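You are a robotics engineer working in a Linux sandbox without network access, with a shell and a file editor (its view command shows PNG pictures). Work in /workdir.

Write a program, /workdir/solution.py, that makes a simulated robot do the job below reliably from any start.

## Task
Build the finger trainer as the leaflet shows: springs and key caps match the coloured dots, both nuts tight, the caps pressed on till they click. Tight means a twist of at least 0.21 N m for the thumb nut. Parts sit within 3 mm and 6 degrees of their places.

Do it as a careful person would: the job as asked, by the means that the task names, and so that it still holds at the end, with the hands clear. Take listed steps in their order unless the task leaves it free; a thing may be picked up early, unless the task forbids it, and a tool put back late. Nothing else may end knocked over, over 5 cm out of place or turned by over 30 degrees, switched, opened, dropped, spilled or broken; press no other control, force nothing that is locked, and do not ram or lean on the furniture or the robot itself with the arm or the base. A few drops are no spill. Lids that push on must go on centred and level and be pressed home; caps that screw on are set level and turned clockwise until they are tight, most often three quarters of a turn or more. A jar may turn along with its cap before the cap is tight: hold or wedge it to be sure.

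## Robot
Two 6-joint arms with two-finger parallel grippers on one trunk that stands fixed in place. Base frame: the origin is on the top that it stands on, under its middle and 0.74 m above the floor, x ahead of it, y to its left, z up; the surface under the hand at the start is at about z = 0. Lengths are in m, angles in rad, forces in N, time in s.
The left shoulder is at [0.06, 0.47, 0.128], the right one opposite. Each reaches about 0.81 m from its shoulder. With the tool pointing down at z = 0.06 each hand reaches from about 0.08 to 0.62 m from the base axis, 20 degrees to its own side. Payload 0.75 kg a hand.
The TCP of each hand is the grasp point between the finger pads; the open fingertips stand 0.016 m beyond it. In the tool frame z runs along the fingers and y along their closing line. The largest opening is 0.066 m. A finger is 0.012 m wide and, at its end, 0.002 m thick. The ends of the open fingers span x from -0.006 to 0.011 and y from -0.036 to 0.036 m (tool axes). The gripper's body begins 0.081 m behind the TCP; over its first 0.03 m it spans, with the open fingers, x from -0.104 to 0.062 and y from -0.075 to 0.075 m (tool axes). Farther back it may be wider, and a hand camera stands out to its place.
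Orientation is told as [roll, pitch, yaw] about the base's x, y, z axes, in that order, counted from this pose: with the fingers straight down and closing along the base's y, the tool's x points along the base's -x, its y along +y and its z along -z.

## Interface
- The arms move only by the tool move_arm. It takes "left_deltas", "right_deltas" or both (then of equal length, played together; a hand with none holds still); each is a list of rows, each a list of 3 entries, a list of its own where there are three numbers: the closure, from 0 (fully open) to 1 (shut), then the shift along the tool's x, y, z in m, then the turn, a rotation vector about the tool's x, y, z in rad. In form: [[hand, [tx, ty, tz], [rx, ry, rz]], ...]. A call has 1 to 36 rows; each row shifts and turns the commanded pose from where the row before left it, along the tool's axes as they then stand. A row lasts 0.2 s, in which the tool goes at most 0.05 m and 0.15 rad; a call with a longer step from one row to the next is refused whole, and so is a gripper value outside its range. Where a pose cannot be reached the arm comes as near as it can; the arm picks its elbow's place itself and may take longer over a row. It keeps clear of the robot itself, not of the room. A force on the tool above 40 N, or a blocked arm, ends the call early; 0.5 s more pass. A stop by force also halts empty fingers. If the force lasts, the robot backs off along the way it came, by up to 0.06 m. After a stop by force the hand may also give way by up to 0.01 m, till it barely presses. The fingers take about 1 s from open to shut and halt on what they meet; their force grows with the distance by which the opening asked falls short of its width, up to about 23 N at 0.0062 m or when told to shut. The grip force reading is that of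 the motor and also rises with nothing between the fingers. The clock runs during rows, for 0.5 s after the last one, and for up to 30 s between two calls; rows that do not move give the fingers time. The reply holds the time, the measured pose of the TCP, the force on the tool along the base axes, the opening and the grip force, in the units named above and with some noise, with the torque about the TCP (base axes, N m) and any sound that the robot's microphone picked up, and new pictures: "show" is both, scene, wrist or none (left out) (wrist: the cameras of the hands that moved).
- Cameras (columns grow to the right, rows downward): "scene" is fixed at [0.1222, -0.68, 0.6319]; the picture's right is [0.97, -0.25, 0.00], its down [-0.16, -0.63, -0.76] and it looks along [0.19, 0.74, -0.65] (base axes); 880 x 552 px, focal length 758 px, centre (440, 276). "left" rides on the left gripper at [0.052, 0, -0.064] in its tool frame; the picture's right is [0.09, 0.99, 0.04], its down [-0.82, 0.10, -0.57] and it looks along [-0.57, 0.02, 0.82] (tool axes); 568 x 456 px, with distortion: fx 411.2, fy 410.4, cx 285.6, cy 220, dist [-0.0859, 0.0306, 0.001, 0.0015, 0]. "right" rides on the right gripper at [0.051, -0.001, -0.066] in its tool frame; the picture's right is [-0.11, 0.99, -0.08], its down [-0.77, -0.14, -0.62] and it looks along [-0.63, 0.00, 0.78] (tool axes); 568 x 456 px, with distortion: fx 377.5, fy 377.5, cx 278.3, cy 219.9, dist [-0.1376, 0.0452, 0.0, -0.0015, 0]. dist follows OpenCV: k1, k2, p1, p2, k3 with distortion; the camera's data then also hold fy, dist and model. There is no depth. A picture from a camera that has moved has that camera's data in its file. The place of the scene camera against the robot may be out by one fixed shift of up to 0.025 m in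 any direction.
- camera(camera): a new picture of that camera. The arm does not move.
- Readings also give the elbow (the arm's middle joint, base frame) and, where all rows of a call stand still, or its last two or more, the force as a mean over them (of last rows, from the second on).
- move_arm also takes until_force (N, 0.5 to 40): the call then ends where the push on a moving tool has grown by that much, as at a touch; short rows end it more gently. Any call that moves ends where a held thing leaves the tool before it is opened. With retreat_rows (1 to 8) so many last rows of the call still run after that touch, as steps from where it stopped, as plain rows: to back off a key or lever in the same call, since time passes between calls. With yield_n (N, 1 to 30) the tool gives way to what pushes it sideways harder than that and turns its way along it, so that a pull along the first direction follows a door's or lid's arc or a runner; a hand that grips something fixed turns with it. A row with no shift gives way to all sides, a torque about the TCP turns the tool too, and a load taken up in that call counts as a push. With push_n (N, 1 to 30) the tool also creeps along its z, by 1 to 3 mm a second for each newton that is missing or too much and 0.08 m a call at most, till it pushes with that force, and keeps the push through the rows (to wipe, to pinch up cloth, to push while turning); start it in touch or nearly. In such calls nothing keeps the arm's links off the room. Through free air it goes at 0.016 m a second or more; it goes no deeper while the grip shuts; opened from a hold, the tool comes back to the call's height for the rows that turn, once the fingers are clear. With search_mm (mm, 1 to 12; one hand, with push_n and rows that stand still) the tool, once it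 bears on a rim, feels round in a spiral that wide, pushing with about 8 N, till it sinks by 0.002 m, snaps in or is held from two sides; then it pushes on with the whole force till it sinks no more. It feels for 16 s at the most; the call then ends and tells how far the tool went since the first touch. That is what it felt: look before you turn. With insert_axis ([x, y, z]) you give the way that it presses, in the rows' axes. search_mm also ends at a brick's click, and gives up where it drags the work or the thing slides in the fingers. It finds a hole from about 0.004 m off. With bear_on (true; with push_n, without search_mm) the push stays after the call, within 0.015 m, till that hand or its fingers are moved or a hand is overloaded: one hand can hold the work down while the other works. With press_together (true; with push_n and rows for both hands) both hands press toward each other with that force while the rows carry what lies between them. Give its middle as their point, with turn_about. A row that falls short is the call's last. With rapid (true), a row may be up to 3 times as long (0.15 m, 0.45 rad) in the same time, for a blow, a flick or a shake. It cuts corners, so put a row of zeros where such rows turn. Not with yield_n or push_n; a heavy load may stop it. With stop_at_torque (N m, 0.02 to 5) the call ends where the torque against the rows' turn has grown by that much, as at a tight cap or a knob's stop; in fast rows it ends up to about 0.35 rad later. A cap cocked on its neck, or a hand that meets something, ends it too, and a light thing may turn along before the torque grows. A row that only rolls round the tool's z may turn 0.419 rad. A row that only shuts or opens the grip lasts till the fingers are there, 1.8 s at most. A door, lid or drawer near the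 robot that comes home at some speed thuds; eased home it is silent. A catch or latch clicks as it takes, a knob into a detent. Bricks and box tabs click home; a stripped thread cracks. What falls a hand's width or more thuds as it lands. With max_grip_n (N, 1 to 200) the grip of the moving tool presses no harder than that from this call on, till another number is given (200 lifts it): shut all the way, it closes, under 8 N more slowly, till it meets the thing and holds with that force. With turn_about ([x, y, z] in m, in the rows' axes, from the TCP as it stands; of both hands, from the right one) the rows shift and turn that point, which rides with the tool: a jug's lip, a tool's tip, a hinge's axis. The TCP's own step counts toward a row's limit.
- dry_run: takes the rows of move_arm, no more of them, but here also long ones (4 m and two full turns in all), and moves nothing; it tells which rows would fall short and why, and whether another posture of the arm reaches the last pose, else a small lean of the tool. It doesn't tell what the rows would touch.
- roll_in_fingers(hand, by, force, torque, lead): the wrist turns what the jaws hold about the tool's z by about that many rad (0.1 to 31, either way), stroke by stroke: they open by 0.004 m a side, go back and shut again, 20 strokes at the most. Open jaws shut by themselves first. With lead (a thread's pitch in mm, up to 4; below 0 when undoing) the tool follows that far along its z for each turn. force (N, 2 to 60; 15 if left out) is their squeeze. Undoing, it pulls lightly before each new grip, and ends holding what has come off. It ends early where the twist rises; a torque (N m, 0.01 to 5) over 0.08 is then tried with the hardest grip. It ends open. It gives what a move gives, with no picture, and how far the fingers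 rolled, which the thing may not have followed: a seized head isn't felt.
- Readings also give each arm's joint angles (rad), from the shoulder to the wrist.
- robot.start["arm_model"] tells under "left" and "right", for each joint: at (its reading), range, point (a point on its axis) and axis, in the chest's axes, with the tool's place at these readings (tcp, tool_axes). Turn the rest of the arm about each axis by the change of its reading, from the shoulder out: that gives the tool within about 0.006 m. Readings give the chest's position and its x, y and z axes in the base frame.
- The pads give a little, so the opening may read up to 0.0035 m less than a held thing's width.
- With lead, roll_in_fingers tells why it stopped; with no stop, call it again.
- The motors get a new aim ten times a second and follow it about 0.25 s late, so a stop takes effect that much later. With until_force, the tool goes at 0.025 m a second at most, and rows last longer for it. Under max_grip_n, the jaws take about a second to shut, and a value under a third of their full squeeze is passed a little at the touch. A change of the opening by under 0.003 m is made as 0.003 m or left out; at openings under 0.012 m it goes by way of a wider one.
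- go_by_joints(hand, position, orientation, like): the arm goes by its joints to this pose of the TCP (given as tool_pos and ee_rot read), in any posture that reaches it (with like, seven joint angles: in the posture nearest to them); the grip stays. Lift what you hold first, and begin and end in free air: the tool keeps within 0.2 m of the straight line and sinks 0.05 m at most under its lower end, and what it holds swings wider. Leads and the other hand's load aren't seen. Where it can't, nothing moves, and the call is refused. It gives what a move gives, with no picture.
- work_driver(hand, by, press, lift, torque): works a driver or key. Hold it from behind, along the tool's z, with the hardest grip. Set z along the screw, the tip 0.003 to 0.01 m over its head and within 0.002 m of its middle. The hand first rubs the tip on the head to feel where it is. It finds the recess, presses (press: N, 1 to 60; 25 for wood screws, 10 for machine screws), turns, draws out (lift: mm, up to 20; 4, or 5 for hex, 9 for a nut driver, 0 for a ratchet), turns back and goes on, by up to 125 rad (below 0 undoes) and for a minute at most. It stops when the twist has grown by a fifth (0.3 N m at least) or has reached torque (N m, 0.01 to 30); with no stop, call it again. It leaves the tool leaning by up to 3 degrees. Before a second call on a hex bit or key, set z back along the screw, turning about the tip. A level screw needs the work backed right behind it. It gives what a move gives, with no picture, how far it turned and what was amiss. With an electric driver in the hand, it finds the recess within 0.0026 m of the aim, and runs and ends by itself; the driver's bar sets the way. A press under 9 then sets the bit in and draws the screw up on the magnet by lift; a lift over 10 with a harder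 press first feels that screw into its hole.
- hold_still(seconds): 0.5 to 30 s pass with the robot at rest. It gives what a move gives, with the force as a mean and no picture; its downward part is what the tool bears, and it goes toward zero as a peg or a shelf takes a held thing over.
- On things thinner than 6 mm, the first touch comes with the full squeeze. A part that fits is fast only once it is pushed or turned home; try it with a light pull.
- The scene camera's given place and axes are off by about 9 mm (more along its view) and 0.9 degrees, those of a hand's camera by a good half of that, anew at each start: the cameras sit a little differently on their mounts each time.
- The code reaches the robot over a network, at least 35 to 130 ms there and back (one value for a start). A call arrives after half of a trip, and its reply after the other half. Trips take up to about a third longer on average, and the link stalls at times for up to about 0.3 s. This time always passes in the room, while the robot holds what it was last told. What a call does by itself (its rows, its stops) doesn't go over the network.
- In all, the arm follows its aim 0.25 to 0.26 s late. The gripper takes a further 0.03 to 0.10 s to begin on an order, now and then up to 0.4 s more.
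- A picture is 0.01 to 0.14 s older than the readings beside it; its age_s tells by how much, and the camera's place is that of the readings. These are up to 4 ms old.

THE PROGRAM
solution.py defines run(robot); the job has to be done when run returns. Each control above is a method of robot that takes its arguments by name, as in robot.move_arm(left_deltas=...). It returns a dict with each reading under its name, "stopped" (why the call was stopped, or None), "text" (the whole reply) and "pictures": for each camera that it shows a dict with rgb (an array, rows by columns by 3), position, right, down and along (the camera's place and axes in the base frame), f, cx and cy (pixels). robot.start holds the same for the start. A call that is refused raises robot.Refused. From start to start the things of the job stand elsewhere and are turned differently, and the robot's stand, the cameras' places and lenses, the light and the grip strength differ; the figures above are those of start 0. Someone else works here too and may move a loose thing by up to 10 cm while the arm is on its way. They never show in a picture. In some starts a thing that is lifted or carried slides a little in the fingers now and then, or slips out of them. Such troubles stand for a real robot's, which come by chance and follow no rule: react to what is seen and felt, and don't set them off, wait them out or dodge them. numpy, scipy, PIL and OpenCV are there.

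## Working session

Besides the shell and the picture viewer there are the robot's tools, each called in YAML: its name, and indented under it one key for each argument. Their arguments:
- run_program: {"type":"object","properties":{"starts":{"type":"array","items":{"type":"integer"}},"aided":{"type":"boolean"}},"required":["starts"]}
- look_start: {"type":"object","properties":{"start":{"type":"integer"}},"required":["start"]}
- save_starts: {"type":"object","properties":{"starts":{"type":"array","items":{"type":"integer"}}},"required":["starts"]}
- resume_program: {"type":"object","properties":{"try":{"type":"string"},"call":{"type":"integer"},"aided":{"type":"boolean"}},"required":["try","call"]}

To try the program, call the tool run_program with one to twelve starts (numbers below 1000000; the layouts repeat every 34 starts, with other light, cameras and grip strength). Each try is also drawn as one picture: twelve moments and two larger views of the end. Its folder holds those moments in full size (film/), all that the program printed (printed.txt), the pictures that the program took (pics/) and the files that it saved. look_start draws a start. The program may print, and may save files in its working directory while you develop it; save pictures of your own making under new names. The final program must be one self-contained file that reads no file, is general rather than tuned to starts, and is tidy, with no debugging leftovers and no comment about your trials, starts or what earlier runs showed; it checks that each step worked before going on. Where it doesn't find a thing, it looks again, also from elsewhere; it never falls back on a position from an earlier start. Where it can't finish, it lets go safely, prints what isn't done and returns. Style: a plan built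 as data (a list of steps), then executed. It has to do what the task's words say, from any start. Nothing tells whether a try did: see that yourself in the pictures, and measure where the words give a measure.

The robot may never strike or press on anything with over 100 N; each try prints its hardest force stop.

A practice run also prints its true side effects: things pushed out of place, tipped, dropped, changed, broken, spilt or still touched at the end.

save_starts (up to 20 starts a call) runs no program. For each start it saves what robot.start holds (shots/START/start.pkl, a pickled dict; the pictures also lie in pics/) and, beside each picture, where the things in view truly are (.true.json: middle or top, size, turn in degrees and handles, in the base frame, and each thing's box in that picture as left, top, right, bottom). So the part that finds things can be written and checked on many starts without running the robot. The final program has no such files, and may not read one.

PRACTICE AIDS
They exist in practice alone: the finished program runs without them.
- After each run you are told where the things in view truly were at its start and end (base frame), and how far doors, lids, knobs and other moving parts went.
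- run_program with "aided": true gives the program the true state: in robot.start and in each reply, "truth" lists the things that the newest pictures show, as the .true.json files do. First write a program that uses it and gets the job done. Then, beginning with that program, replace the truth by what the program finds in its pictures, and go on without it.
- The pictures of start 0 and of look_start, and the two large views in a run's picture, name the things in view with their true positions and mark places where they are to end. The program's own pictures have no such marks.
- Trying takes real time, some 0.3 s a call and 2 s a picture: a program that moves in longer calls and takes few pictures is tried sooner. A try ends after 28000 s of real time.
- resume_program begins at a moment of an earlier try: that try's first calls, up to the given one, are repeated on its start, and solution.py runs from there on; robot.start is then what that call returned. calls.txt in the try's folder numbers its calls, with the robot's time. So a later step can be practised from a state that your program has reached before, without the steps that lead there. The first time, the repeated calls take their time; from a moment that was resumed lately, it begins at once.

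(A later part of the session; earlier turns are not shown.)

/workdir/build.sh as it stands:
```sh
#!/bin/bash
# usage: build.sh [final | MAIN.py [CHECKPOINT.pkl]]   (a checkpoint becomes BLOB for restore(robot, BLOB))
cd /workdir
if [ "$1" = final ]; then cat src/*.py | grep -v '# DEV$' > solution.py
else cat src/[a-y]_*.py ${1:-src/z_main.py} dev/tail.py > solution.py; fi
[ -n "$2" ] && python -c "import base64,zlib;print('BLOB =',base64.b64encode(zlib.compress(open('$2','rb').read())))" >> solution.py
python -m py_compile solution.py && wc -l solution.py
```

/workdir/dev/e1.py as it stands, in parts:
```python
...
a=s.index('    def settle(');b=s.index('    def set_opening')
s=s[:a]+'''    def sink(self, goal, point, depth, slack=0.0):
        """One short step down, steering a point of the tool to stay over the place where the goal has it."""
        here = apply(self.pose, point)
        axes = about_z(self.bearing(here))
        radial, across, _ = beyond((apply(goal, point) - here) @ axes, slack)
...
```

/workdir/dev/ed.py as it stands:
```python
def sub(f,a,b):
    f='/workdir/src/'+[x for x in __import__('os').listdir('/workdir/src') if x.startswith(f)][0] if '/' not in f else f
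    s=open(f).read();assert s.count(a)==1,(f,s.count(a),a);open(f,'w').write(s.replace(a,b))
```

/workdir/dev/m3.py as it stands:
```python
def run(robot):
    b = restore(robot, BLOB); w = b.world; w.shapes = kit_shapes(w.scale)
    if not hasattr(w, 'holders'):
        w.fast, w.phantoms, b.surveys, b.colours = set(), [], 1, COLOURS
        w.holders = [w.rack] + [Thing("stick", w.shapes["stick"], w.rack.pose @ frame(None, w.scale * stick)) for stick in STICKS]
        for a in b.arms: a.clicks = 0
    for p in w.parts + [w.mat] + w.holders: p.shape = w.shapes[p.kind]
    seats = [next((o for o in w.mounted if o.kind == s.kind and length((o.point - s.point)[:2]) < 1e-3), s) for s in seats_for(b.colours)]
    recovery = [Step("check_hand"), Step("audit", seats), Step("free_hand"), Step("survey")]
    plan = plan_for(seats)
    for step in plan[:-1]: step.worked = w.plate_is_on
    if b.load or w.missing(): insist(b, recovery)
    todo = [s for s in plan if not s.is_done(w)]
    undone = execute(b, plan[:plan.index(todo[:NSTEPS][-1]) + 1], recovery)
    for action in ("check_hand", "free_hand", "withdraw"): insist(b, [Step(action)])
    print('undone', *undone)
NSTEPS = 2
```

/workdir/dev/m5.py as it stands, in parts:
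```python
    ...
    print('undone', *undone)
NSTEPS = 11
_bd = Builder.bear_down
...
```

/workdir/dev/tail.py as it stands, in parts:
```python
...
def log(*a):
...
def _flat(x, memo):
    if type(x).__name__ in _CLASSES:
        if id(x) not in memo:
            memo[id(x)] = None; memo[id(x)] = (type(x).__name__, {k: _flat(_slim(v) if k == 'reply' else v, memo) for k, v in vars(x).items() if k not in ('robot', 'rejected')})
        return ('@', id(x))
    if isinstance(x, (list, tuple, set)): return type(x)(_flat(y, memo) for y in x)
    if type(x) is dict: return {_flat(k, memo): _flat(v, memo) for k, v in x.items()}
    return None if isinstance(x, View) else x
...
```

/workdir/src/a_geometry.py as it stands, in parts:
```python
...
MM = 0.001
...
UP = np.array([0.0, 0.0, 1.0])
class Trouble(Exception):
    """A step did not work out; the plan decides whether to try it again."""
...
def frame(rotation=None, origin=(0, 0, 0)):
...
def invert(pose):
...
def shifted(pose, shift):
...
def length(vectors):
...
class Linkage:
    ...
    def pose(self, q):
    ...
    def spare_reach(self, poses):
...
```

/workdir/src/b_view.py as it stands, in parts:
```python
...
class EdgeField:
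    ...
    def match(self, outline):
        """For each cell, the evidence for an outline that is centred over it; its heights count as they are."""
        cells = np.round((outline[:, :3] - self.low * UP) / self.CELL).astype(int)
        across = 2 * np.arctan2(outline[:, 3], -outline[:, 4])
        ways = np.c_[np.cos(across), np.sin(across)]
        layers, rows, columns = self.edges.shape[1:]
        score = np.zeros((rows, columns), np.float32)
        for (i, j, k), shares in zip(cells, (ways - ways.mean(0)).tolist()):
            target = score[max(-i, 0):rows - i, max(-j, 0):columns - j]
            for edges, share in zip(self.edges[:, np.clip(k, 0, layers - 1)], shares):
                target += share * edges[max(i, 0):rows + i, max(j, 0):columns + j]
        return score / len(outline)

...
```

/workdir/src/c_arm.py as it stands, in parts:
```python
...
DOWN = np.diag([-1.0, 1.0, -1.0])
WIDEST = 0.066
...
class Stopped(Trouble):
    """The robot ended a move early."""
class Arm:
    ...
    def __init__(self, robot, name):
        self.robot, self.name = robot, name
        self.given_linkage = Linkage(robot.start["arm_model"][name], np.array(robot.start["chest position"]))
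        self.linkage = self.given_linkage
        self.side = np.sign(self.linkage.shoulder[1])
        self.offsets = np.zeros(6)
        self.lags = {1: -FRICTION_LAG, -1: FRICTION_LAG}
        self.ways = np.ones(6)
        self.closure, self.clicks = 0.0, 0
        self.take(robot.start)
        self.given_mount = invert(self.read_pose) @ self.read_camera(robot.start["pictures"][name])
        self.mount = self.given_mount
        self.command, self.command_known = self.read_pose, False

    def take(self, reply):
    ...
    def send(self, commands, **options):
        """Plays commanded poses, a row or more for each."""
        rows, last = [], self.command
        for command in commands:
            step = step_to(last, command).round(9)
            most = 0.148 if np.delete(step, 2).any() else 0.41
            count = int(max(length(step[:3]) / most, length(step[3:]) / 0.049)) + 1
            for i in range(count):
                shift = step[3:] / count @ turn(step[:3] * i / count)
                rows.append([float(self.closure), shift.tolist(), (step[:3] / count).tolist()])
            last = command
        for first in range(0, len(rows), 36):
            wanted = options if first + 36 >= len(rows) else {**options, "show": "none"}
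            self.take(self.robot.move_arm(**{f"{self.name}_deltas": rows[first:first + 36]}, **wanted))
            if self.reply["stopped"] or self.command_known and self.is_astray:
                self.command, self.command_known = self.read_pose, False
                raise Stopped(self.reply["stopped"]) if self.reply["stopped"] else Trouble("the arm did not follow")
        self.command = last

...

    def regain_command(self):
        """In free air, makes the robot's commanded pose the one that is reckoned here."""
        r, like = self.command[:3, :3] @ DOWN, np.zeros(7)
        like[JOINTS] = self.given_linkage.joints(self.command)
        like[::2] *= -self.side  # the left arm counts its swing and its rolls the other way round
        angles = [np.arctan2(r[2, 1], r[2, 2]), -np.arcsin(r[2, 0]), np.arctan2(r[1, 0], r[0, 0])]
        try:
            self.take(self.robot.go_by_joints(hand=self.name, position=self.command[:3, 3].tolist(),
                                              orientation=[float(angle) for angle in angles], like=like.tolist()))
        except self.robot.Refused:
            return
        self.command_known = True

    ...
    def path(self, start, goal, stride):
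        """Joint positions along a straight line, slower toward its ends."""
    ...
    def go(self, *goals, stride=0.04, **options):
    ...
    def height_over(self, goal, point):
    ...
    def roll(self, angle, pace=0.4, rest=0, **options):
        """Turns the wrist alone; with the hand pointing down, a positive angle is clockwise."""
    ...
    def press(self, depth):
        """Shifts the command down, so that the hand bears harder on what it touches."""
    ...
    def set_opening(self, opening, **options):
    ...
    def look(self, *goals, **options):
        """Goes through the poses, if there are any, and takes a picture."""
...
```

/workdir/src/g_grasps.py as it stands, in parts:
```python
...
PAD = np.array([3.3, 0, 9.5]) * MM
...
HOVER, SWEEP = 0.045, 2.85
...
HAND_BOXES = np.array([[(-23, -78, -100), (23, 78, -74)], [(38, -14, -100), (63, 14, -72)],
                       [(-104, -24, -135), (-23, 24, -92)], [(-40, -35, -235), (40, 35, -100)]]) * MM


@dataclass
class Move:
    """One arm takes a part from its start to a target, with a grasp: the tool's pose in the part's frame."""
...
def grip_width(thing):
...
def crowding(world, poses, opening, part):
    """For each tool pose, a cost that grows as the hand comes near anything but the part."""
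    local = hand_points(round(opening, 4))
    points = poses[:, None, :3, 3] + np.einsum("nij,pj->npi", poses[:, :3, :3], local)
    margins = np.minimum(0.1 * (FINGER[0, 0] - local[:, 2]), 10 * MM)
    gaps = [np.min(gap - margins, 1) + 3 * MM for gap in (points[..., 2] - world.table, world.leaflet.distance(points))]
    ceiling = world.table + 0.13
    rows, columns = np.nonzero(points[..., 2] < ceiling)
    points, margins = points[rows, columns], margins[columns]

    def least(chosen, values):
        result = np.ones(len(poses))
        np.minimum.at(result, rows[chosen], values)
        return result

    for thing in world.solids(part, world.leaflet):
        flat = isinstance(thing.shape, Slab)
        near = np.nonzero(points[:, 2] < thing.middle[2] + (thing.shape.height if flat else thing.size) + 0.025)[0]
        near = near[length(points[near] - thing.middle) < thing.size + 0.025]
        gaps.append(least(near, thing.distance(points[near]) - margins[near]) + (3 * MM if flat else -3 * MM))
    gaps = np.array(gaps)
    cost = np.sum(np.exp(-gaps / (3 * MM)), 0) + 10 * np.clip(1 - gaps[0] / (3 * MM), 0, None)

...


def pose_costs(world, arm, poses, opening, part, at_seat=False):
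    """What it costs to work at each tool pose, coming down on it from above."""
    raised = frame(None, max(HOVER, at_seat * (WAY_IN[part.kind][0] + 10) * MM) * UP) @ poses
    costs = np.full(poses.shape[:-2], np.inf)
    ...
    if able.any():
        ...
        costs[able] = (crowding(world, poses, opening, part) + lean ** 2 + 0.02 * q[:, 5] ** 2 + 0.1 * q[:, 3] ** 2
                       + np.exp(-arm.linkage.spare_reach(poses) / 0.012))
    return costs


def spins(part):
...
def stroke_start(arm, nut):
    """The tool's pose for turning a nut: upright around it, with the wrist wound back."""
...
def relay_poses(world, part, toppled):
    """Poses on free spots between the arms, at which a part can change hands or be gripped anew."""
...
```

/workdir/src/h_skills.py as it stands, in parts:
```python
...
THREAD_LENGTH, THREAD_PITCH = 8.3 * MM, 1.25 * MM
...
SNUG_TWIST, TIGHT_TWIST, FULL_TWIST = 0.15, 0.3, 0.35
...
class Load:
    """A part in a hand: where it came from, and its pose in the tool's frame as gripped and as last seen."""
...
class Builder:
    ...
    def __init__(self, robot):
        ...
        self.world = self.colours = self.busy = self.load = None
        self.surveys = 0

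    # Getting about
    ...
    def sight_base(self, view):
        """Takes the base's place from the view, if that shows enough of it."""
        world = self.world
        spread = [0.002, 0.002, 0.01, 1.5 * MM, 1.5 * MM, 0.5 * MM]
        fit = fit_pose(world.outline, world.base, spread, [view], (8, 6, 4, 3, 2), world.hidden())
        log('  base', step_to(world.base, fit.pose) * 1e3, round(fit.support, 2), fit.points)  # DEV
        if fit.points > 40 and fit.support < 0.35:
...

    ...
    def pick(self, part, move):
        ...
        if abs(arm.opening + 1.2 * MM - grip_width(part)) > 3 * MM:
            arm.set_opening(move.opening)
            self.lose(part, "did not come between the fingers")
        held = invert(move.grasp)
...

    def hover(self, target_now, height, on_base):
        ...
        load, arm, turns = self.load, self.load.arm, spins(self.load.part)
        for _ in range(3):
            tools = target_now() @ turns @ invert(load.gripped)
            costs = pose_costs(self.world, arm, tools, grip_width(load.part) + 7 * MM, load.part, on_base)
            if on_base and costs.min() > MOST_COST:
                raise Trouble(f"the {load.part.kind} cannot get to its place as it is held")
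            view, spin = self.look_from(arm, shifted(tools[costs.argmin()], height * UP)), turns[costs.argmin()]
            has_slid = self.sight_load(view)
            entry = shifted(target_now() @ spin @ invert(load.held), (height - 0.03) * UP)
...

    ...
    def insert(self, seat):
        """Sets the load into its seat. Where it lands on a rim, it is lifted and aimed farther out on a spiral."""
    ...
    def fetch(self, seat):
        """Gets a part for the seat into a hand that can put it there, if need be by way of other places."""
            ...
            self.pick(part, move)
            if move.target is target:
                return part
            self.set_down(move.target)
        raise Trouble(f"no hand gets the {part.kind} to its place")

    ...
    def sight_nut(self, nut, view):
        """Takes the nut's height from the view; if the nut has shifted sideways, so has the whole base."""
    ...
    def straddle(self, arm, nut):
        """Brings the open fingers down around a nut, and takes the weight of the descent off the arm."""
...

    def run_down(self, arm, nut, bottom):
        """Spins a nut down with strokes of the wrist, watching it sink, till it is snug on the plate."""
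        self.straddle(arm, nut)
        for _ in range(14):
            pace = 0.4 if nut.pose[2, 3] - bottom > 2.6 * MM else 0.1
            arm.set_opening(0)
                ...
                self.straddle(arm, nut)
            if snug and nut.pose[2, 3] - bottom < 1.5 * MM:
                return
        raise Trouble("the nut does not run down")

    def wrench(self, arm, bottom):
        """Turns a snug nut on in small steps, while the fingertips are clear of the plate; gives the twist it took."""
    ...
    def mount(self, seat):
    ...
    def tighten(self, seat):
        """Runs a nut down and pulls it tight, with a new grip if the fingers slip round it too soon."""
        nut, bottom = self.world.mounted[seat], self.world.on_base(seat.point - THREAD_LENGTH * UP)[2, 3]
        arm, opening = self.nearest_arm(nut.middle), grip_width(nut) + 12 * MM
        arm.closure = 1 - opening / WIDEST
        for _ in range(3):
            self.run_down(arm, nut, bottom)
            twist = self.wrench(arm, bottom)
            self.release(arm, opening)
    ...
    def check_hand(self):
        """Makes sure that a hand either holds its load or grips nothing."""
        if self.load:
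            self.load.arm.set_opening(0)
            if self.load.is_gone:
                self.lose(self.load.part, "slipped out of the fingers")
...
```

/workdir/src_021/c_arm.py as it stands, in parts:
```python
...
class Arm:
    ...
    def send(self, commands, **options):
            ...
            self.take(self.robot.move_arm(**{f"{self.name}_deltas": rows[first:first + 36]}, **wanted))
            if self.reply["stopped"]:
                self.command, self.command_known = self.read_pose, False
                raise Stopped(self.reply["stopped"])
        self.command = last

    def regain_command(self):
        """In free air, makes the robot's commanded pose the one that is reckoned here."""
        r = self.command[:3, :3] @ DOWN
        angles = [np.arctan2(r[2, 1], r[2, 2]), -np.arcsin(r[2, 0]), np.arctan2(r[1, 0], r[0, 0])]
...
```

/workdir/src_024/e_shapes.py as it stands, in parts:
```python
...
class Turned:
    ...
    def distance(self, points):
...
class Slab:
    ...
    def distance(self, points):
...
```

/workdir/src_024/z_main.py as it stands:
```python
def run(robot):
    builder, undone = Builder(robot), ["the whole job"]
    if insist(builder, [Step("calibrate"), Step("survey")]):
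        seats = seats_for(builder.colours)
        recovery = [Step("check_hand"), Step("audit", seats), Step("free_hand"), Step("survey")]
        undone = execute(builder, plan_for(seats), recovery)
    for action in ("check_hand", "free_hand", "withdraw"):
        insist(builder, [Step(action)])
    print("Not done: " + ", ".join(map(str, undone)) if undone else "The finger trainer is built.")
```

```bash
cd /workdir; cp -r src src_028; python - <<'E'
import sys; sys.path.insert(0,'dev')
from ed import sub
sub('c','''        self.closure, self.clicks = 0.0, 0
''','''        self.closure, self.clicks, self.dead_ends = 0.0, 0, []
''')
sub('c','''        self.mount = self.given_mount
        self.command, self.command_known = self.read_pose, False
''','''        self.mount = self.given_mount
        self.doubt_command()
''')
sub('c','''            if self.reply["stopped"] or self.command_known and self.is_astray:
                self.command, self.command_known = self.read_pose, False
                raise Stopped(self.reply["stopped"]) if self.reply["stopped"] else Trouble("the arm did not follow")
''','''            if self.reply["stopped"]:
                self.doubt_command()
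                raise Stopped(self.reply["stopped"])
            if self.command_known and self.is_astray:
                self.doubt_command()
                self.dead_ends.append(self.pose)
                raise Trouble("the arm did not follow")
''')
sub('c','''    def regain_command(self):
''','''    def doubt_command(self):
        """Once the robot has changed its commanded pose by itself, moves count from the reading."""
        self.command, self.command_known = self.read_pose, False

    def regain_command(self):
''')
sub('c','''tolist())
        self.command, self.command_known = self.read_pose, False
''','''tolist())
        self.doubt_command()
''')
sub('g','''[(-40, -35, -235), (40, 35, -100)]]) * MM
''','''[(-40, -35, -235), (40, 35, -100)]]) * MM

# The robot's trunk: where its axis stands, and the room that it takes up at its foot and farther up.
TRUNK_SPOT, TRUNK_HEIGHTS, TRUNK_RADII = (-0.02, 0), (0.07, 0.15), (0.08, 0.03)
''')
sub('g','''    gaps = [np.min(gap - margins, 1) + 3 * MM for gap in (points[..., 2] - world.table, world.leaflet.distance(points))]
''','''    trunk = length(points[..., :2] - TRUNK_SPOT) - np.interp(points[..., 2], TRUNK_HEIGHTS, TRUNK_RADII)
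    gaps = [np.min(gap - margins, 1) + 3 * MM
            for gap in (points[..., 2] - world.table, world.leaflet.distance(points), trunk)]
''')
sub('g','''                       + np.exp(-arm.linkage.spare_reach(poses) / 0.012))
''','''                       + np.exp(-arm.linkage.spare_reach(poses) / 0.012))
        for apart in (poses - dead_end for dead_end in arm.dead_ends):
            costs[able] += 2 * (length(apart[:, :3, 3]) < 0.09) * np.exp(-2 * np.sum(apart[:, :3, :3] ** 2, (1, 2)))
''')
sub('g','''"""What it costs to work at each tool pose, coming down on it from above."""''','''"""What it costs to work at each tool pose, coming down on it from above; more where the arm has failed."""''')
sub('h','''            arm.set_opening(move.opening)
''','''            arm.dead_ends.append(tool)
            arm.set_opening(move.opening)
''')
sub('h','''        """Makes sure that a hand either holds its load or grips nothing."""
''','''        """Makes sure that a hand either holds its load or grips nothing."""
        for arm in self.arms:
            arm.doubt_command()
''')
sub('h','''    def run_down(self, arm, nut, bottom):
        """Spins a nut down with strokes of the wrist, watching it sink, till it is snug on the plate."""
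        self.straddle(arm, nut)
        for _ in range(14):
''','''    def back_off(self, arm, nut):
        """Undoes a stroke, so that a nut that binds high up can take the thread anew."""
        arm.roll(SWEEP - arm.read_joints[5])
        arm.set_opening(0)
        arm.roll(-SWEEP - arm.read_joints[5], 0.2)
        log('  BACKED OFF', round(arm.read_joints[5], 2), arm.twist, arm.push)  # DEV
        arm.set_opening(grip_width(nut) + 12 * MM)
        self.straddle(arm, nut)

    def run_down(self, arm, nut, bottom):
        """Spins a nut down with strokes of the wrist, watching it sink, till it is snug on the plate."""
        self.straddle(arm, nut)
        for _ in range(14):
''')
sub('h','''            if snug and nut.pose[2, 3] - bottom < 1.5 * MM:
                return
''','''            if snug and nut.pose[2, 3] - bottom < 1.5 * MM:
                return
            if snug:
                self.back_off(arm, nut)
''')
sub('dev/m3.py','''    for p in w.parts''','''    for a in b.arms:
        a.dead_ends = []; a.take(robot.start); a.doubt_command()
    for p in w.parts''')
sub('dev/m3.py','NSTEPS = 2','NSTEPS = 1')
E
./build.sh dev/m3.py runs/028_start42/ck671.pkl
```

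```text
1948 solution.py
```

resume_program:
  try: "028_start42"
  call: 690

```text
start 42: the program ran to its end; ended at 3388 s after 1751 calls; force stops 0; side effects: none; picture: runs/030_start42/film.png
truly, at the start (base frame, m): trainer base middle [0.292, -0.075, 0.039], turned -96.0 degrees; black spring middle [0.356, 0.184, 0.016], turned -116.0 degrees; plunger middle [0.421, 0.199, 0.022], turned 118.0 degrees; blue spring middle [0.226, 0.192, 0.016], turned -86.0 degrees; plunger middle [0.458, 0.012, 0.025], turned 14.0 degrees; green spring middle [0.361, 0.12, 0.016], turned -158.0 degrees; plunger middle [0.463, -0.036, 0.025], turned -19.0 degrees; red spring middle [0.293, 0.148, 0.016], turned 176.0 degrees; plunger middle [0.531, -0.083, 0.005], turned 125.0 degrees; yellow spring middle [0.323, 0.18, 0.016], turned -55.0 degrees; plunger middle [0.506, -0.156, 0.022], turned -103.0 degrees; guide plate middle [0.394, -0.041, 0.016], turned -88.0 degrees; spacer middle [0.286, 0.226, 0.009], turned -71.0 degrees; spacer middle [0.346, -0.328, 0.009], turned 77.0 degrees; black key cap middle [0.519, -0.305, -0.001], turned 149.0 degrees; blue key cap middle [0.358, -0.191, 0.008], turned 44.0 degrees
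truly, at the end (base frame, m): trainer base middle [0.23, -0.115, 0.037], turned -126.0 degrees; black spring middle [0.275, -0.071, 0.034], turned 98.0 degrees; plunger middle [0.232, -0.155, 0.059], turned 32.0 degrees; plunger middle [0.274, -0.07, 0.061], turned -64.0 degrees; plunger middle [0.268, -0.104, 0.06], turned 4.0 degrees; plunger middle [0.206, -0.174, 0.058], turned 109.0 degrees; plunger middle [0.254, -0.132, 0.06], turned -89.0 degrees; guide plate middle [0.247, -0.127, 0.058], turned -126.0 degrees; spacer middle [0.309, -0.044, 0.038], turned 95.0 degrees; spacer middle [0.185, -0.211, 0.032], turned -167.0 degrees; black key cap middle [0.52, -0.307, -0.001], turned 147.0 degrees; blue key cap middle [0.358, -0.195, 0.008], turned 45.0 degrees; green key cap middle [0.39, -0.245, 0.008], turned -102.0 degrees; red key cap middle [0.464, -0.187, 0.008], turned -131.0 degrees; yellow key cap middle [0.443, 0.165, 0.008], turned 67.0 degrees; thumb nut middle [0.308, -0.044, 0.068], turned 134.0 degrees
tighten yellow nut: the nut does not run down
tighten yellow nut: the nut does not run down
tighten yellow nut: the nut does not run down
undone
```

```bash
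cd /workdir; ls runs/030_start42 | head -40; dev/lg 030_start42 0 99999 | grep 'stroke\| nut \[\|WRENCH\|tighten\|BACKED' | awk '{print}' | sed -n '1,45p;200,290p'
```

```text
calls.txt
ck1020.pkl
ck1495.pkl
ck1496.pkl
ck1501.pkl
ck1528.pkl
ck1747.pkl
ck1748.pkl
ck1751.pkl
ck479.pkl
ck480.pkl
ck485.pkl
ck512.pkl
ck987.pkl
ck988.pkl
ck993.pkl
film
film.png
ims.pkl
log.txt
pics
printed.txt
rec.pkl
solution.py
[0 1070] STEP tighten yellow nut
[3 1074] nut [-0.24 -0.34 -1.12] rise 6.94 hand [-1.04 -1.63 58 ] 0.77
[17 1085] stroke -2.8 -0.15 -10.3
[21 1090] nut [-1.82 -0.48 -0.67] rise 6.26 hand [1.28 0.06 56.87] 0.76
[34 1109] BACKED OFF -2.83 -0.03 3.0
[36 1112] nut [-0.54 -0.09 -0.5 ] rise 5.76 hand [1.43 -0.56 57.1 ] 0.77
[51 1125] stroke -1.14 -0.07 -8.1
[55 1132] nut [-0.69 -0.45 -0.18] rise 5.23 hand [0.61 -1.6 57.42] 0.79
[68 1151] BACKED OFF -2.83 -0.05 8.3
[70 1155] nut [-1.33 -0.38 -0.08] rise 5.15 hand [1.45 0.49 55.7 ] 0.75
[84 1167] stroke -0.76 -0.08 -6.9
[88 1175] nut [-0.82 -0.74 0.27] rise 5.01 hand [0.77 -0.36 54.95] 0.8
[101 1194] BACKED OFF -2.83 -0.04 8.8
[103 1197] nut [-0.85 -0.3 0.17] rise 5.18 hand [-0.07 1.74 55.08] 0.77
[117 1209] stroke -1.28 -0.21 -7.4
[121 1216] nut [-0.8 -0.39 -0.03] rise 4.83 hand [1.93 0.53 55.83] 0.76
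[134 1235] BACKED OFF -2.83 -0.1 6.0
[136 1238] nut [-1.18 -0.34 0.26] rise 5.09 hand [0.73 0.87 56.38] 0.76
[151 1251] stroke -1.28 -0.21 -7.8
[155 1259] nut [-0.96 -0.48 0.02] rise 4.8 hand [1.09 -0.66 56.97] 0.76
[168 1278] BACKED OFF -2.84 -0.04 7.5
[170 1281] nut [-0.94 -0.05 0.23] rise 5.03 hand [1.21 -0.89 55.43] 0.76
[184 1294] stroke -1.36 -0.21 -9.8
[188 1301] nut [-0.98 -0.39 -0.03] rise 4.71 hand [1.12 0.29 56.47] 0.76
[201 1320] BACKED OFF -2.84 -0.07 6.2
[203 1323] nut [-1.64 -0.56 0.3 ] rise 5.01 hand [2.03 -0.54 55.35] 0.77
[217 1335] stroke -1.33 -0.25 -10.6
[221 1343] nut [-1.4 -0.15 0.31] rise 5.01 hand [0.47 -0.49 55.78] 0.78
[234 1362] BACKED OFF -2.84 -0.01 6.6
[236 1365] nut [-1.8 -0.18 -0.01] rise 5.0 hand [2.28 0.39 56.38] 0.76
[251 1378] stroke -1.26 -0.18 -9.2
[255 1386] nut [-1.02 -0.34 0.13] rise 4.81 hand [1.42 1.33 56.19] 0.76
[268 1405] BACKED OFF -2.84 -0.01 7.9
[270 1408] nut [-1.04 -0.44 0.01] rise 4.82 hand [1.24 1.18 55.58] 0.8
[284 1420] stroke -1.3 -0.23 -10.8
[288 1428] nut [-1.01 -0.01 0.27] rise 4.79 hand [0.67 0.08 56.43] 0.75
[302 1448] BACKED OFF -2.83 -0.05 1.0
[304 1451] nut [-0.66 -0.22 0.17] rise 4.96 hand [1.62 -0.4 57.34] 0.75
[318 1463] stroke -1.25 -0.24 -11.1
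[322 1471] nut [-1.13 -0.08 0.18] rise 4.83 hand [0.97 -0.03 56.6 ] 0.75
[335 1490] BACKED OFF -2.83 -0.09 2.0
[337 1493] nut [-0.36 -0.31 0.09] rise 4.92 hand [1.81 0.21 54.39] 0.76
[351 1505] stroke -1.24 -0.22 -11.5
[355 1513] nut [-0.86 -0.19 0.06] rise 4.66 hand [0.3 -0.22 56.87] 0.78
[368 1532] BACKED OFF -2.84 -0.08 4.6
[1710 3347] stroke -1.75 -0.04 -10.6
[1714 3353] nut [-1.63 0.1 -0.16] rise 1.3 hand [1.55 -1.62 57.78] 0.76
[1744 3376] WRENCHED 0.36 tips 7.3 19
```

```bash
cd /workdir; dev/lg 030_start42 1528 1751 | grep 'stroke\| nut \[\|WRENCH\|tighten\|BACKED'; dev/lg 030_start42 0 1528 | grep 'stroke' | awk '{printf "%s ", $4}'; echo; python - <<'E'
import pickle,numpy as np
np.set_printoptions(precision=4,suppress=True)
R=pickle.load(open('/workdir/runs/030_start42/rec.pkl','rb'))
for i in list(range(129,137))+list(range(145,153)):
    n,kw,o=R[i]; print(i,len(kw['right_deltas']),o['right_joint angles'][6],o['right_tool_pos'],o['right_ee_rot'],o['right_ft_force'],o['right_moment'],o['right_grip_width'],o.get('heard'))
E
```

```text
[1528 3099] STEP tighten yellow nut
[1530 3117] nut [-0.09 0.15 0.11] rise 5.5 hand [0.75 -1.36 54.71] 0.76
[1543 3128] stroke -1.47 -0.17 -11.9
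[1547 3136] nut [0.03 -0.78 0.14] rise 5.36 hand [0.22 1.02 54.94] 0.77
[1560 3154] BACKED OFF -2.84 -0.01 6.9
[1562 3158] nut [-0.04 -0.27 0.01] rise 5.37 hand [0.75 0.39 54.81] 0.73
[1576 3170] stroke -1.3 -0.02 -12.9
[1580 3177] nut [-1.47 -1.74 0.31] rise 5.37 hand [2.83 0.41 56.23] 0.76
[1593 3196] BACKED OFF -2.84 -0.05 1.9
[1595 3199] nut [-4.5 0.51 -1.19] rise 4.17 hand [4.44 0.21 57.43] 0.73
[1609 3211] stroke -1.43 -0.17 -11.7
[1613 3218] nut [-2.22 -0.57 -0.76] rise 3.12 hand [1.69 0.31 56.5 ] 0.76
[1627 3238] BACKED OFF -2.83 -0.07 11.1
[1629 3241] nut [-1.68 -1.19 -0.53] rise 2.6 hand [2.36 0.81 56.7 ] 0.78
[1644 3258] stroke -1.59 -0.05 -11.1
[1648 3265] nut [-1.58 -0.98 -0.18] rise 2.16 hand [2.45 0.38 57.17] 0.76
[1661 3284] BACKED OFF -2.84 0.0 2.1
[1663 3288] nut [-1.43 -0.7 -0.16] rise 2.01 hand [1.8 0.4 56.73] 0.76
[1677 3303] stroke -1.77 -0.01 -11.5
[1681 3309] nut [-2.6 0.07 -0.12] rise 1.67 hand [3.23 1.14 56.48] 0.75
[1694 3328] BACKED OFF -2.85 -0.05 2.8
[1696 3331] nut [-3.25 -1.04 0 ] rise 1.67 hand [4.07 0.49 54.77] 0.75
[1710 3347] stroke -1.75 -0.04 -10.6
[1714 3353] nut [-1.63 0.1 -0.16] rise 1.3 hand [1.55 -1.62 57.78] 0.76
[1744 3376] WRENCHED 0.36 tips 7.3 19
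-2.8 -1.14 -0.76 -1.28 -1.28 -1.36 -1.33 -1.26 -1.3 -1.25 -1.24 -1.24 -1.32 -1.26 -1.3 -1.34 -1.23 -1.2 -0.48 -1.31 -1.26 -1.32 -1.16 -1.17 -1.27 -1.37 -1.19 -1.05 -1.22 -1.38 -1.14 -1.2 -1.32 -1.27 -1.32 -1.29 -1.29 -1.3 -1.34 -1.23 -1.44 -1.07 
129 1 -2.848 [0.2949, -0.1837, 0.0872] [-0.007, 0.014, -2.553] [1.2, 1.0, 3.6] [-0.15, 0.18, -0.03] 0.037 None
130 1 -2.848 [0.2948, -0.1838, 0.085] [-0.007, 0.014, -2.553] [0.8, 0.9, 4.2] [-0.14, 0.17, -0.04] 0.037 None
131 1 -2.848 [0.2939, -0.1848, 0.0849] [-0.005, 0.007, -2.553] [-0.7, -0.9, -0.5] [0.15, -0.09, -0.02] 0.037 None
132 15 2.838 [0.2946, -0.1859, 0.0849] [-0.002, 0.007, -1.962] [-1.2, -1.4, -0.1] [0.07, -0.03, 0.0] 0.037 None
133 1 2.845 [0.2944, -0.1857, 0.0849] [-0.004, 0.007, -1.97] [-1.0, -1.2, 1.1] [-0.06, -0.23, 0.04] 0.0253 None
134 29 -2.833 [0.2923, -0.1846, 0.085] [-0.009, -0.002, -2.573] [-4.6, -3.2, 6.0] [0.21, -0.09, -0.1] 0.024 None
135 1 -2.84 [0.2942, -0.1847, 0.0851] [-0.005, 0.007, -2.566] [1.3, 1.8, 2.4] [-0.2, 0.1, -0.02] 0.038 None
136 9 -2.847 [0.2942, -0.1829, 0.1199] [-0.011, 0.012, -2.557] [0.8, 0.9, 3.3] [-0.21, 0.13, 0.03] 0.038 None
145 1 -2.85 [0.293, -0.1842, 0.0858] [-0.012, 0.016, -2.555] [0.4, 0.6, 3.6] [-0.18, 0.11, 0.01] 0.038 None
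146 1 -2.852 [0.2941, -0.1847, 0.0851] [-0.014, 0.015, -2.557] [0.0, 0.7, 4.4] [-0.23, 0.09, -0.02] 0.038 None
147 1 -2.852 [0.2933, -0.1856, 0.0845] [-0.012, 0.012, -2.557] [0.0, -0.2, 0.1] [0.13, -0.19, 0.02] 0.038 None
148 1 -2.852 [0.2925, -0.185, 0.0847] [-0.012, 0.01, -2.553] [-0.8, -0.2, -0.3] [0.24, -0.06, -0.03] 0.024 None
149 1 -2.852 [0.2925, -0.185, 0.0846] [-0.012, 0.01, -2.553] [-1.0, -0.3, 1.4] [0.02, 0.05, 0.01] 0.024 None
150 15 -1.258 [0.2924, -0.1824, 0.0843] [-0.014, -0.019, 2.134] [-0.6, 0.3, 5.2] [0.05, -0.11, -0.45] 0.0243 None
151 1 -1.279 [0.292, -0.1825, 0.0844] [-0.012, -0.019, 2.156] [-3.2, -0.7, -7.8] [0.25, -0.29, -0.21] 0.0243 None
152 1 -1.283 [0.2919, -0.1826, 0.0843] [-0.012, -0.019, 2.159] [1.2, 1.1, 1.3] [-0.1, 0.07, 0.02] 0.0372 None
```

```bash
cd /workdir; grep -n '^import\|^from' src/a_geometry.py; python - <<'E'
import sys,re; sys.path.insert(0,'dev')
from ed import sub
s=open('src/h_skills.py').read()
a=s.index('    def back_off('); b=s.index('    def wrench(')
s=s[:a]+'''    def run_down(self, arm, nut, bottom):
        """Spins a nut with strokes of the wrist, watching it sink, till it binds; tells whether it is on the plate."""
        self.straddle(arm, nut)
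        for _ in range(14):
            pace = 0.4 if nut.pose[2, 3] - bottom > 2.6 * MM else 0.1
            arm.set_opening(0)
            arm.press(THREAD_PITCH + arm.height_over(stroke_start(arm, nut), PAD) / 2)
            self.strokes[nut] += 1
            try:
                arm.roll(SWEEP - arm.read_joints[5], pace, stop_at_torque=SNUG_TWIST)
                binds = False
            except Stopped:
                arm.press(-5 * MM)
                binds = True
            log('  stroke', round(arm.read_joints[5], 2), arm.twist, arm.push)  # DEV
            nut.pose[2, 3] -= THREAD_PITCH * (arm.read_joints[5] + SWEEP) / (2 * np.pi)
            arm.set_opening(grip_width(nut) + 12 * MM)
            if not binds:
                arm.roll(-SWEEP - arm.read_joints[5], rest=1, show="wrist")
                self.sight_nut(nut, arm.look())
            if binds or length((arm.pose - stroke_start(arm, nut))[:3, 3]) > 3.2 * MM:
                self.straddle(arm, nut)
            if binds:
                return nut.pose[2, 3] - bottom < 2 * MM
        raise Trouble("the nut does not run down")

    def take_off(self, arm, seat):
        """Undoes all the strokes that a straddled nut has had, and lifts it clear of its stud."""
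        world, nut = self.world, self.world.mounted[seat]
        while self.strokes[nut]:
            arm.set_opening(grip_width(nut) + 12 * MM)
            arm.roll(SWEEP - arm.read_joints[5])
            arm.set_opening(0)
            arm.press(-THREAD_PITCH)
            arm.roll(-SWEEP - arm.read_joints[5], 0.2)
            self.strokes[nut] -= 1
            log('  BACKED OFF', round(arm.read_joints[5], 2), arm.twist, arm.push)  # DEV
        held = frame(DOWN, (invert(arm.pose) @ nut.pose)[:3, 3] * (1, 0, 1))
        world.loose.append(world.mounted.pop(seat))
        self.load = Load(arm, nut, relay_poses(world, nut, False)[0], held, held)
        arm.go(shifted(arm.pose, 0.02 * UP), stride=3 * MM, free=False)

'''+s[b:]
open('src/h_skills.py','w').write(s)
sub('h','''        self.surveys = 0
''','''        self.surveys, self.strokes = 0, Counter()
''')
sub('h','''        world = self.world
        part = self.fetch(seat)
        arm, clicks = self.load.arm, self.load.arm.clicks
''','''        if not self.load:
            self.fetch(seat)
        world, part, arm, clicks = self.world, self.load.part, self.load.arm, self.load.arm.clicks
''')
sub('h','''            if move.target is target:
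                return part
''','''            if move.target is target:
                return
''')
sub('h','''        """Runs a nut down and pulls it tight, with a new grip if the fingers slip round it too soon."""
''','''        """Runs a nut down and pulls it tight. One that binds high up is taken off and set on anew."""
''')
sub('h','''        arm.closure = 1 - opening / WIDEST
        for _ in range(3):
            self.run_down(arm, nut, bottom)
''','''        for _ in range(3):
            arm.closure = 1 - opening / WIDEST
            if not self.run_down(arm, nut, bottom):
                self.take_off(arm, seat)
                self.mount(seat)
                continue
''')
sub('dev/m3.py','''    for a in b.arms:
        a.dead_ends''','''    global MOST_TRIES
    MOST_TRIES = TRIES; b.strokes = getattr(b, 'strokes', None) or Counter()
    for a in b.arms:
        a.dead_ends''')
sub('dev/m3.py','NSTEPS = 1','NSTEPS, TRIES = 1, 1')
sub('dev/tail.py','''    if type(x) is dict: return {_flat''','''    if type(x) is Counter: return Counter()
    if type(x) is dict: return {_flat''')
E
./build.sh dev/m3.py runs/028_start42/ck671.pkl; grep -n 'Counter' src/*.py | head -5
```

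```text
7:import collections
8:import contextlib
9:import copy
10:import functools
11:import itertools
12:from dataclasses import dataclass, replace
14:import cv2
15:import numpy as np
16:from scipy import ndimage
17:from scipy.spatial.transform import Rotation
1960 solution.py
src/f_world.py:163:        votes = collections.Counter()
src/f_world.py:311:        return collections.Counter(KIT) - collections.Counter(known)
src/h_skills.py:45:        self.surveys, self.strokes = 0, Counter()
```

```bash
cd /workdir; sed -i 's/0, Counter()/0, collections.Counter()/' src/h_skills.py; sed -i 's/or Counter()/or collections.Counter()/' dev/m3.py; sed -i 's/is Counter: return Counter()/is collections.Counter: return collections.Counter()/' dev/tail.py; ./build.sh dev/m3.py runs/028_start42/ck671.pkl
```

```text
1960 solution.py
```

resume_program:
  try: "028_start42"
  call: 690

```text
start 42: the program ran to its end; ended at 1367 s after 215 calls; force stops 0; side effects: none; picture: runs/031_start42/film.png
truly, at the start (base frame, m): trainer base middle [0.292, -0.075, 0.039], turned -96.0 degrees; black spring middle [0.356, 0.184, 0.016], turned -116.0 degrees; plunger middle [0.421, 0.199, 0.022], turned 118.0 degrees; blue spring middle [0.226, 0.192, 0.016], turned -86.0 degrees; plunger middle [0.458, 0.012, 0.025], turned 14.0 degrees; green spring middle [0.361, 0.12, 0.016], turned -158.0 degrees; plunger middle [0.463, -0.036, 0.025], turned -19.0 degrees; red spring middle [0.293, 0.148, 0.016], turned 176.0 degrees; plunger middle [0.531, -0.083, 0.005], turned 125.0 degrees; yellow spring middle [0.323, 0.18, 0.016], turned -55.0 degrees; plunger middle [0.506, -0.156, 0.022], turned -103.0 degrees; guide plate middle [0.394, -0.041, 0.016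], turned -88.0 degrees; spacer middle [0.286, 0.226, 0.009], turned -71.0 degrees; spacer middle [0.346, -0.328, 0.009], turned 77.0 degrees; black key cap middle [0.519, -0.305, -0.001], turned 149.0 degrees; blue key cap middle [0.358, -0.191, 0.008], turned 44.0 degrees
truly, at the end (base frame, m): trainer base middle [0.29, -0.077, 0.039], turned -99.0 degrees; plunger middle [0.312, -0.112, 0.06], turned 59.0 degrees; plunger middle [0.309, -0.018, 0.06], turned -35.0 degrees; green spring middle [0.32, -0.082, 0.034], turned 166.0 degrees; plunger middle [0.32, -0.05, 0.06], turned 32.0 degrees; plunger middle [0.299, -0.141, 0.06], turned 135.0 degrees; plunger middle [0.32, -0.082, 0.06], turned -62.0 degrees; guide plate middle [0.312, -0.08, 0.059], turned -98.0 degrees; spacer middle [0.327, 0.023, 0.036], turned 123.0 degrees; spacer middle [0.295, -0.183, 0.036], turned -141.0 degrees; black key cap middle [0.519, -0.305, -0.001], turned 149.0 degrees; blue key cap middle [0.358, -0.192, 0.008], turned 44.0 degrees; green key cap middle [0.392, -0.242, 0.008], turned -103.0 degrees; red key cap middle [0.472, -0.184, 0.008], turned -132.0 degrees; yellow key cap middle [0.452, 0.168, 0.008], turned 67.0 degrees; thumb nut middle [0.326, 0.023, 0.066], turned 161.0 degrees
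tighten yellow nut: the nut did not take the full twist
undone tighten yellow nut
```

```bash
cd /workdir; dev/lg 031_start42 0 185 | cut -c1-150; python - <<'E'
import pickle,numpy as np
np.set_printoptions(precision=4,suppress=True)
R=pickle.load(open('/workdir/runs/031_start42/rec.pkl','rb'))
for i in list(range(30,40)):
    n,kw,o=R[i]; print(i,n,len(kw.get('right_deltas',[])),o['right_joint angles'][6],o['right_tool_pos'],o['right_ee_rot'],o['right_ft_force'],o['right_moment'],o['right_grip_width'],o.get('heard'))
print([i for i,x in enumerate(R) if x[2]['pictures']])
E
```

```text
[0 1070] STEP tighten yellow nut
[3 1074] nut [-0.23 -0.43 -1.23] rise 6.83 hand [-0.66 -1.14 57.9 ] 0.76
[16 1085] STOPPED stopped in row 2 (right hand): the torque grew by the amount asked; the commanded pose is now the measured one
[17 1085] stroke -2.81 -0.16 -7.9
[21 1091] nut [-1.32 -0.27 -0.77] rise 6.05 hand [0.76 -0.67 57.78] 0.78
[36 1111] BACKED OFF -2.84 -0.05 7.7
[38 1120] slid? [-1.19 33.23 -0 1.46 0.23 1.15] 0.05 0.74
[38 1120] in hand [-0 -0 0 0 0 0] 0.8 0.69 67 0.0243 SLID
[39 1123] in hand [0.01 5.89 0 -0.07 0.03 0.01] 0.79 0.66 67 0.0243 
[39 1123] base [-0.36 -0.5 -14.8 0.01 -0.84 -0.27] 0.6 119
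[48 1130] landed [0.53 0.58 10.45] 14.5
[49 1133] in hand [-1.02 13.87 -0 -0.13 0.02 0.04] 0.79 0.68 67 0.0243 
[49 1133] base [-1.13 -1.15 -6.39 0.12 0.81 0.21] 0.57 123
[64 1144] landed [-0.78 -0.39 -0.95] 13.7
[68 1149] placed [-1.27 1.02 -0 0.47 -0.08 -1.25] 0.75 0.69 96
[69 1155] nut [0.22 -0.27 -1.26] rise 6.8 hand [1.58 -0.81 58.96] 0.79
[82 1167] STOPPED stopped in row 5 (right hand): the torque grew by the amount asked; the commanded pose is now the measured one
[83 1168] stroke -1.49 -0.06 -9.1
[87 1174] nut [-0.82 -0.22 -0.67] rise 5.86 hand [-0.41 -0.85 56.78] 0.78
[102 1194] BACKED OFF -2.84 -0.01 0.1
[104 1203] in hand [-1.58 20.35 0.03 0.45 0.22 1.49] 0.8 0.71 71 0.026 
[104 1203] base [-1.25 -0.91 -10.95 -0.66 0.11 0.47] 0.57 117
[119 1214] landed [-0.19 -0.27 -1.59] 9.3
[123 1220] placed [0.9 2.85 -0 0.72 0.24 -1.33] 0.77 0.72 96
[124 1225] nut [0.06 -0.49 -1.25] rise 6.81 hand [-0.88 -0.56 57.87] 0.73
[137 1237] STOPPED stopped in row 4 (right hand): the torque grew by the amount asked; the commanded pose is now the measured one
[138 1237] stroke -1.8 -0.06 -10.3
[142 1243] nut [-1.78 -0.51 -0.82] rise 5.78 hand [2.97 0.37 55.87] 0.77
[157 1264] BACKED OFF -2.84 -0.06 0.6
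[159 1272] in hand [1.01 15.42 -0 0.15 0.2 0.85] 0.77 0.68 65 0.024 
[159 1272] base [-1.24 -0.85 -6.29 -0.27 0.01 0.13] 0.59 115
[174 1284] landed [-0.27 -0.16 -1.73] 12.8
[178 1289] placed [-2.34 -0.89 -0 0.42 -0 -1.12] 0.76 0.71 96
[178 1289] TROUBLE tighten yellow nut the nut did not take the full twist
[178 1289] CHECKPOINT
[178 1289] STEP check_hand
[179 1290] CHECKPOINT
[179 1290] STEP audit
[184 1298] base again [-0 -0.01 -4.79 0.57 0.07 0.02] 0.39987378922105504
[184 1298] seat nut yellow True [-1.22 -22.81 0.01 0.11 -0.11 0.26] 0.76 0.66 293
[184 1298] seat nut yellow True [0.69 2.9 0 -0.06 0.08 -1.58] 0.7 0.57 237
[184 1298] seat cap black False [-0.55 -3.66 0 -0.82 0.91 0.43] 0.11 0.04 165
[184 1298] pin [0.62 -0.95] 0.57
[184 1298] seat cap blue False [-2.03 -0.58 0 -0.62 1.17 -0.6 ] 0.13 0.04 164
[184 1298] pin [0.21 0.14] 0.42
[184 1298] seat cap green False [-1.86 2.42 -0 0.33 0.78 -0.57] 0.13 0.06 156
[184 1298] pin [0.68 0.51] 0.42
[184 1298] seat cap red False [4.99 -0.65 0 -0.23 -1.2 0.08] 0.14 0.03 154
[184 1298] pin [-0.75 -0.33] 0.42
[184 1298] seat cap yellow False [-3.63 -0.39 -0 -0.06 1.23 0.06] 0.12 0.05 152
[184 1298] pin [0.17 0.77] 0.34
[184 1298] CHECKPOINT
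[184 1298] STEP free_hand
[184 1298] CHECKPOINT
[184 1298] STEP survey
30 move_arm 1 -2.85 [0.2997, -0.1817, 0.0863] [-0.011, 0.016, -2.562] [0.4, 1.7, 3.5] [-0.18, 0.13, 0.03] 0.038 None
31 move_arm 1 -2.85 [0.2993, -0.1822, 0.0859] [-0.011, 0.014, -2.562] [-1.6, -1.8, 0.0] [0.15, -0.19, -0.03] 0.038 None
32 move_arm 1 -2.85 [0.2993, -0.1822, 0.0859] [-0.011, 0.014, -2.562] [-2.3, -1.4, 0.6] [0.15, -0.21, 0.01] 0.038 None
33 move_arm 15 2.84 [0.2988, -0.1836, 0.0866] [-0.002, 0.009, -1.971] [-1.6, -2.2, -0.1] [0.0, 0.04, 0.02] 0.038 None
34 move_arm 1 2.848 [0.2991, -0.1838, 0.0866] [-0.002, 0.009, -1.979] [-2.8, -2.7, -0.6] [-0.07, -0.15, 0.08] 0.025 None
35 move_arm 1 2.848 [0.2991, -0.1838, 0.0866] [-0.003, 0.007, -1.981] [-3.8, -6.8, -3.2] [0.1, -0.2, 0.09] 0.025 None
36 move_arm 29 -2.84 [0.2954, -0.1831, 0.0866] [-0.007, -0.01, -2.571] [-7.0, -4.7, 7.7] [0.07, -0.17, -0.05] 0.0243 None
37 move_arm 8 -2.829 [0.2945, -0.1845, 0.1061] [-0.003, -0.01, -2.576] [0.2, -0.5, -7.0] [0.09, -0.19, 0.01] 0.0243 None
38 move_arm 27 -0.195 [0.3017, -0.1767, 0.1321] [0.0, -0.012, 1.075] [-0.2, 0.2, 3.1] [-0.15, 0.15, 0.06] 0.0243 None
39 move_arm 8 -0.218 [0.3018, -0.1794, 0.1311] [0.003, -0.051, 1.082] [1.3, 0.0, 3.9] [-0.14, 0.18, 0.04] 0.0243 None
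[0, 3, 21, 38, 39, 49, 68, 69, 87, 104, 123, 124, 142, 159, 178, 182, 183, 184, 185, 186, 187, 188, 189, 190, 191, 192, 193, 194, 195, 196, 200, 201, 202, 203, 204, 205, 206, 207, 208, 209, 210, 211]
```

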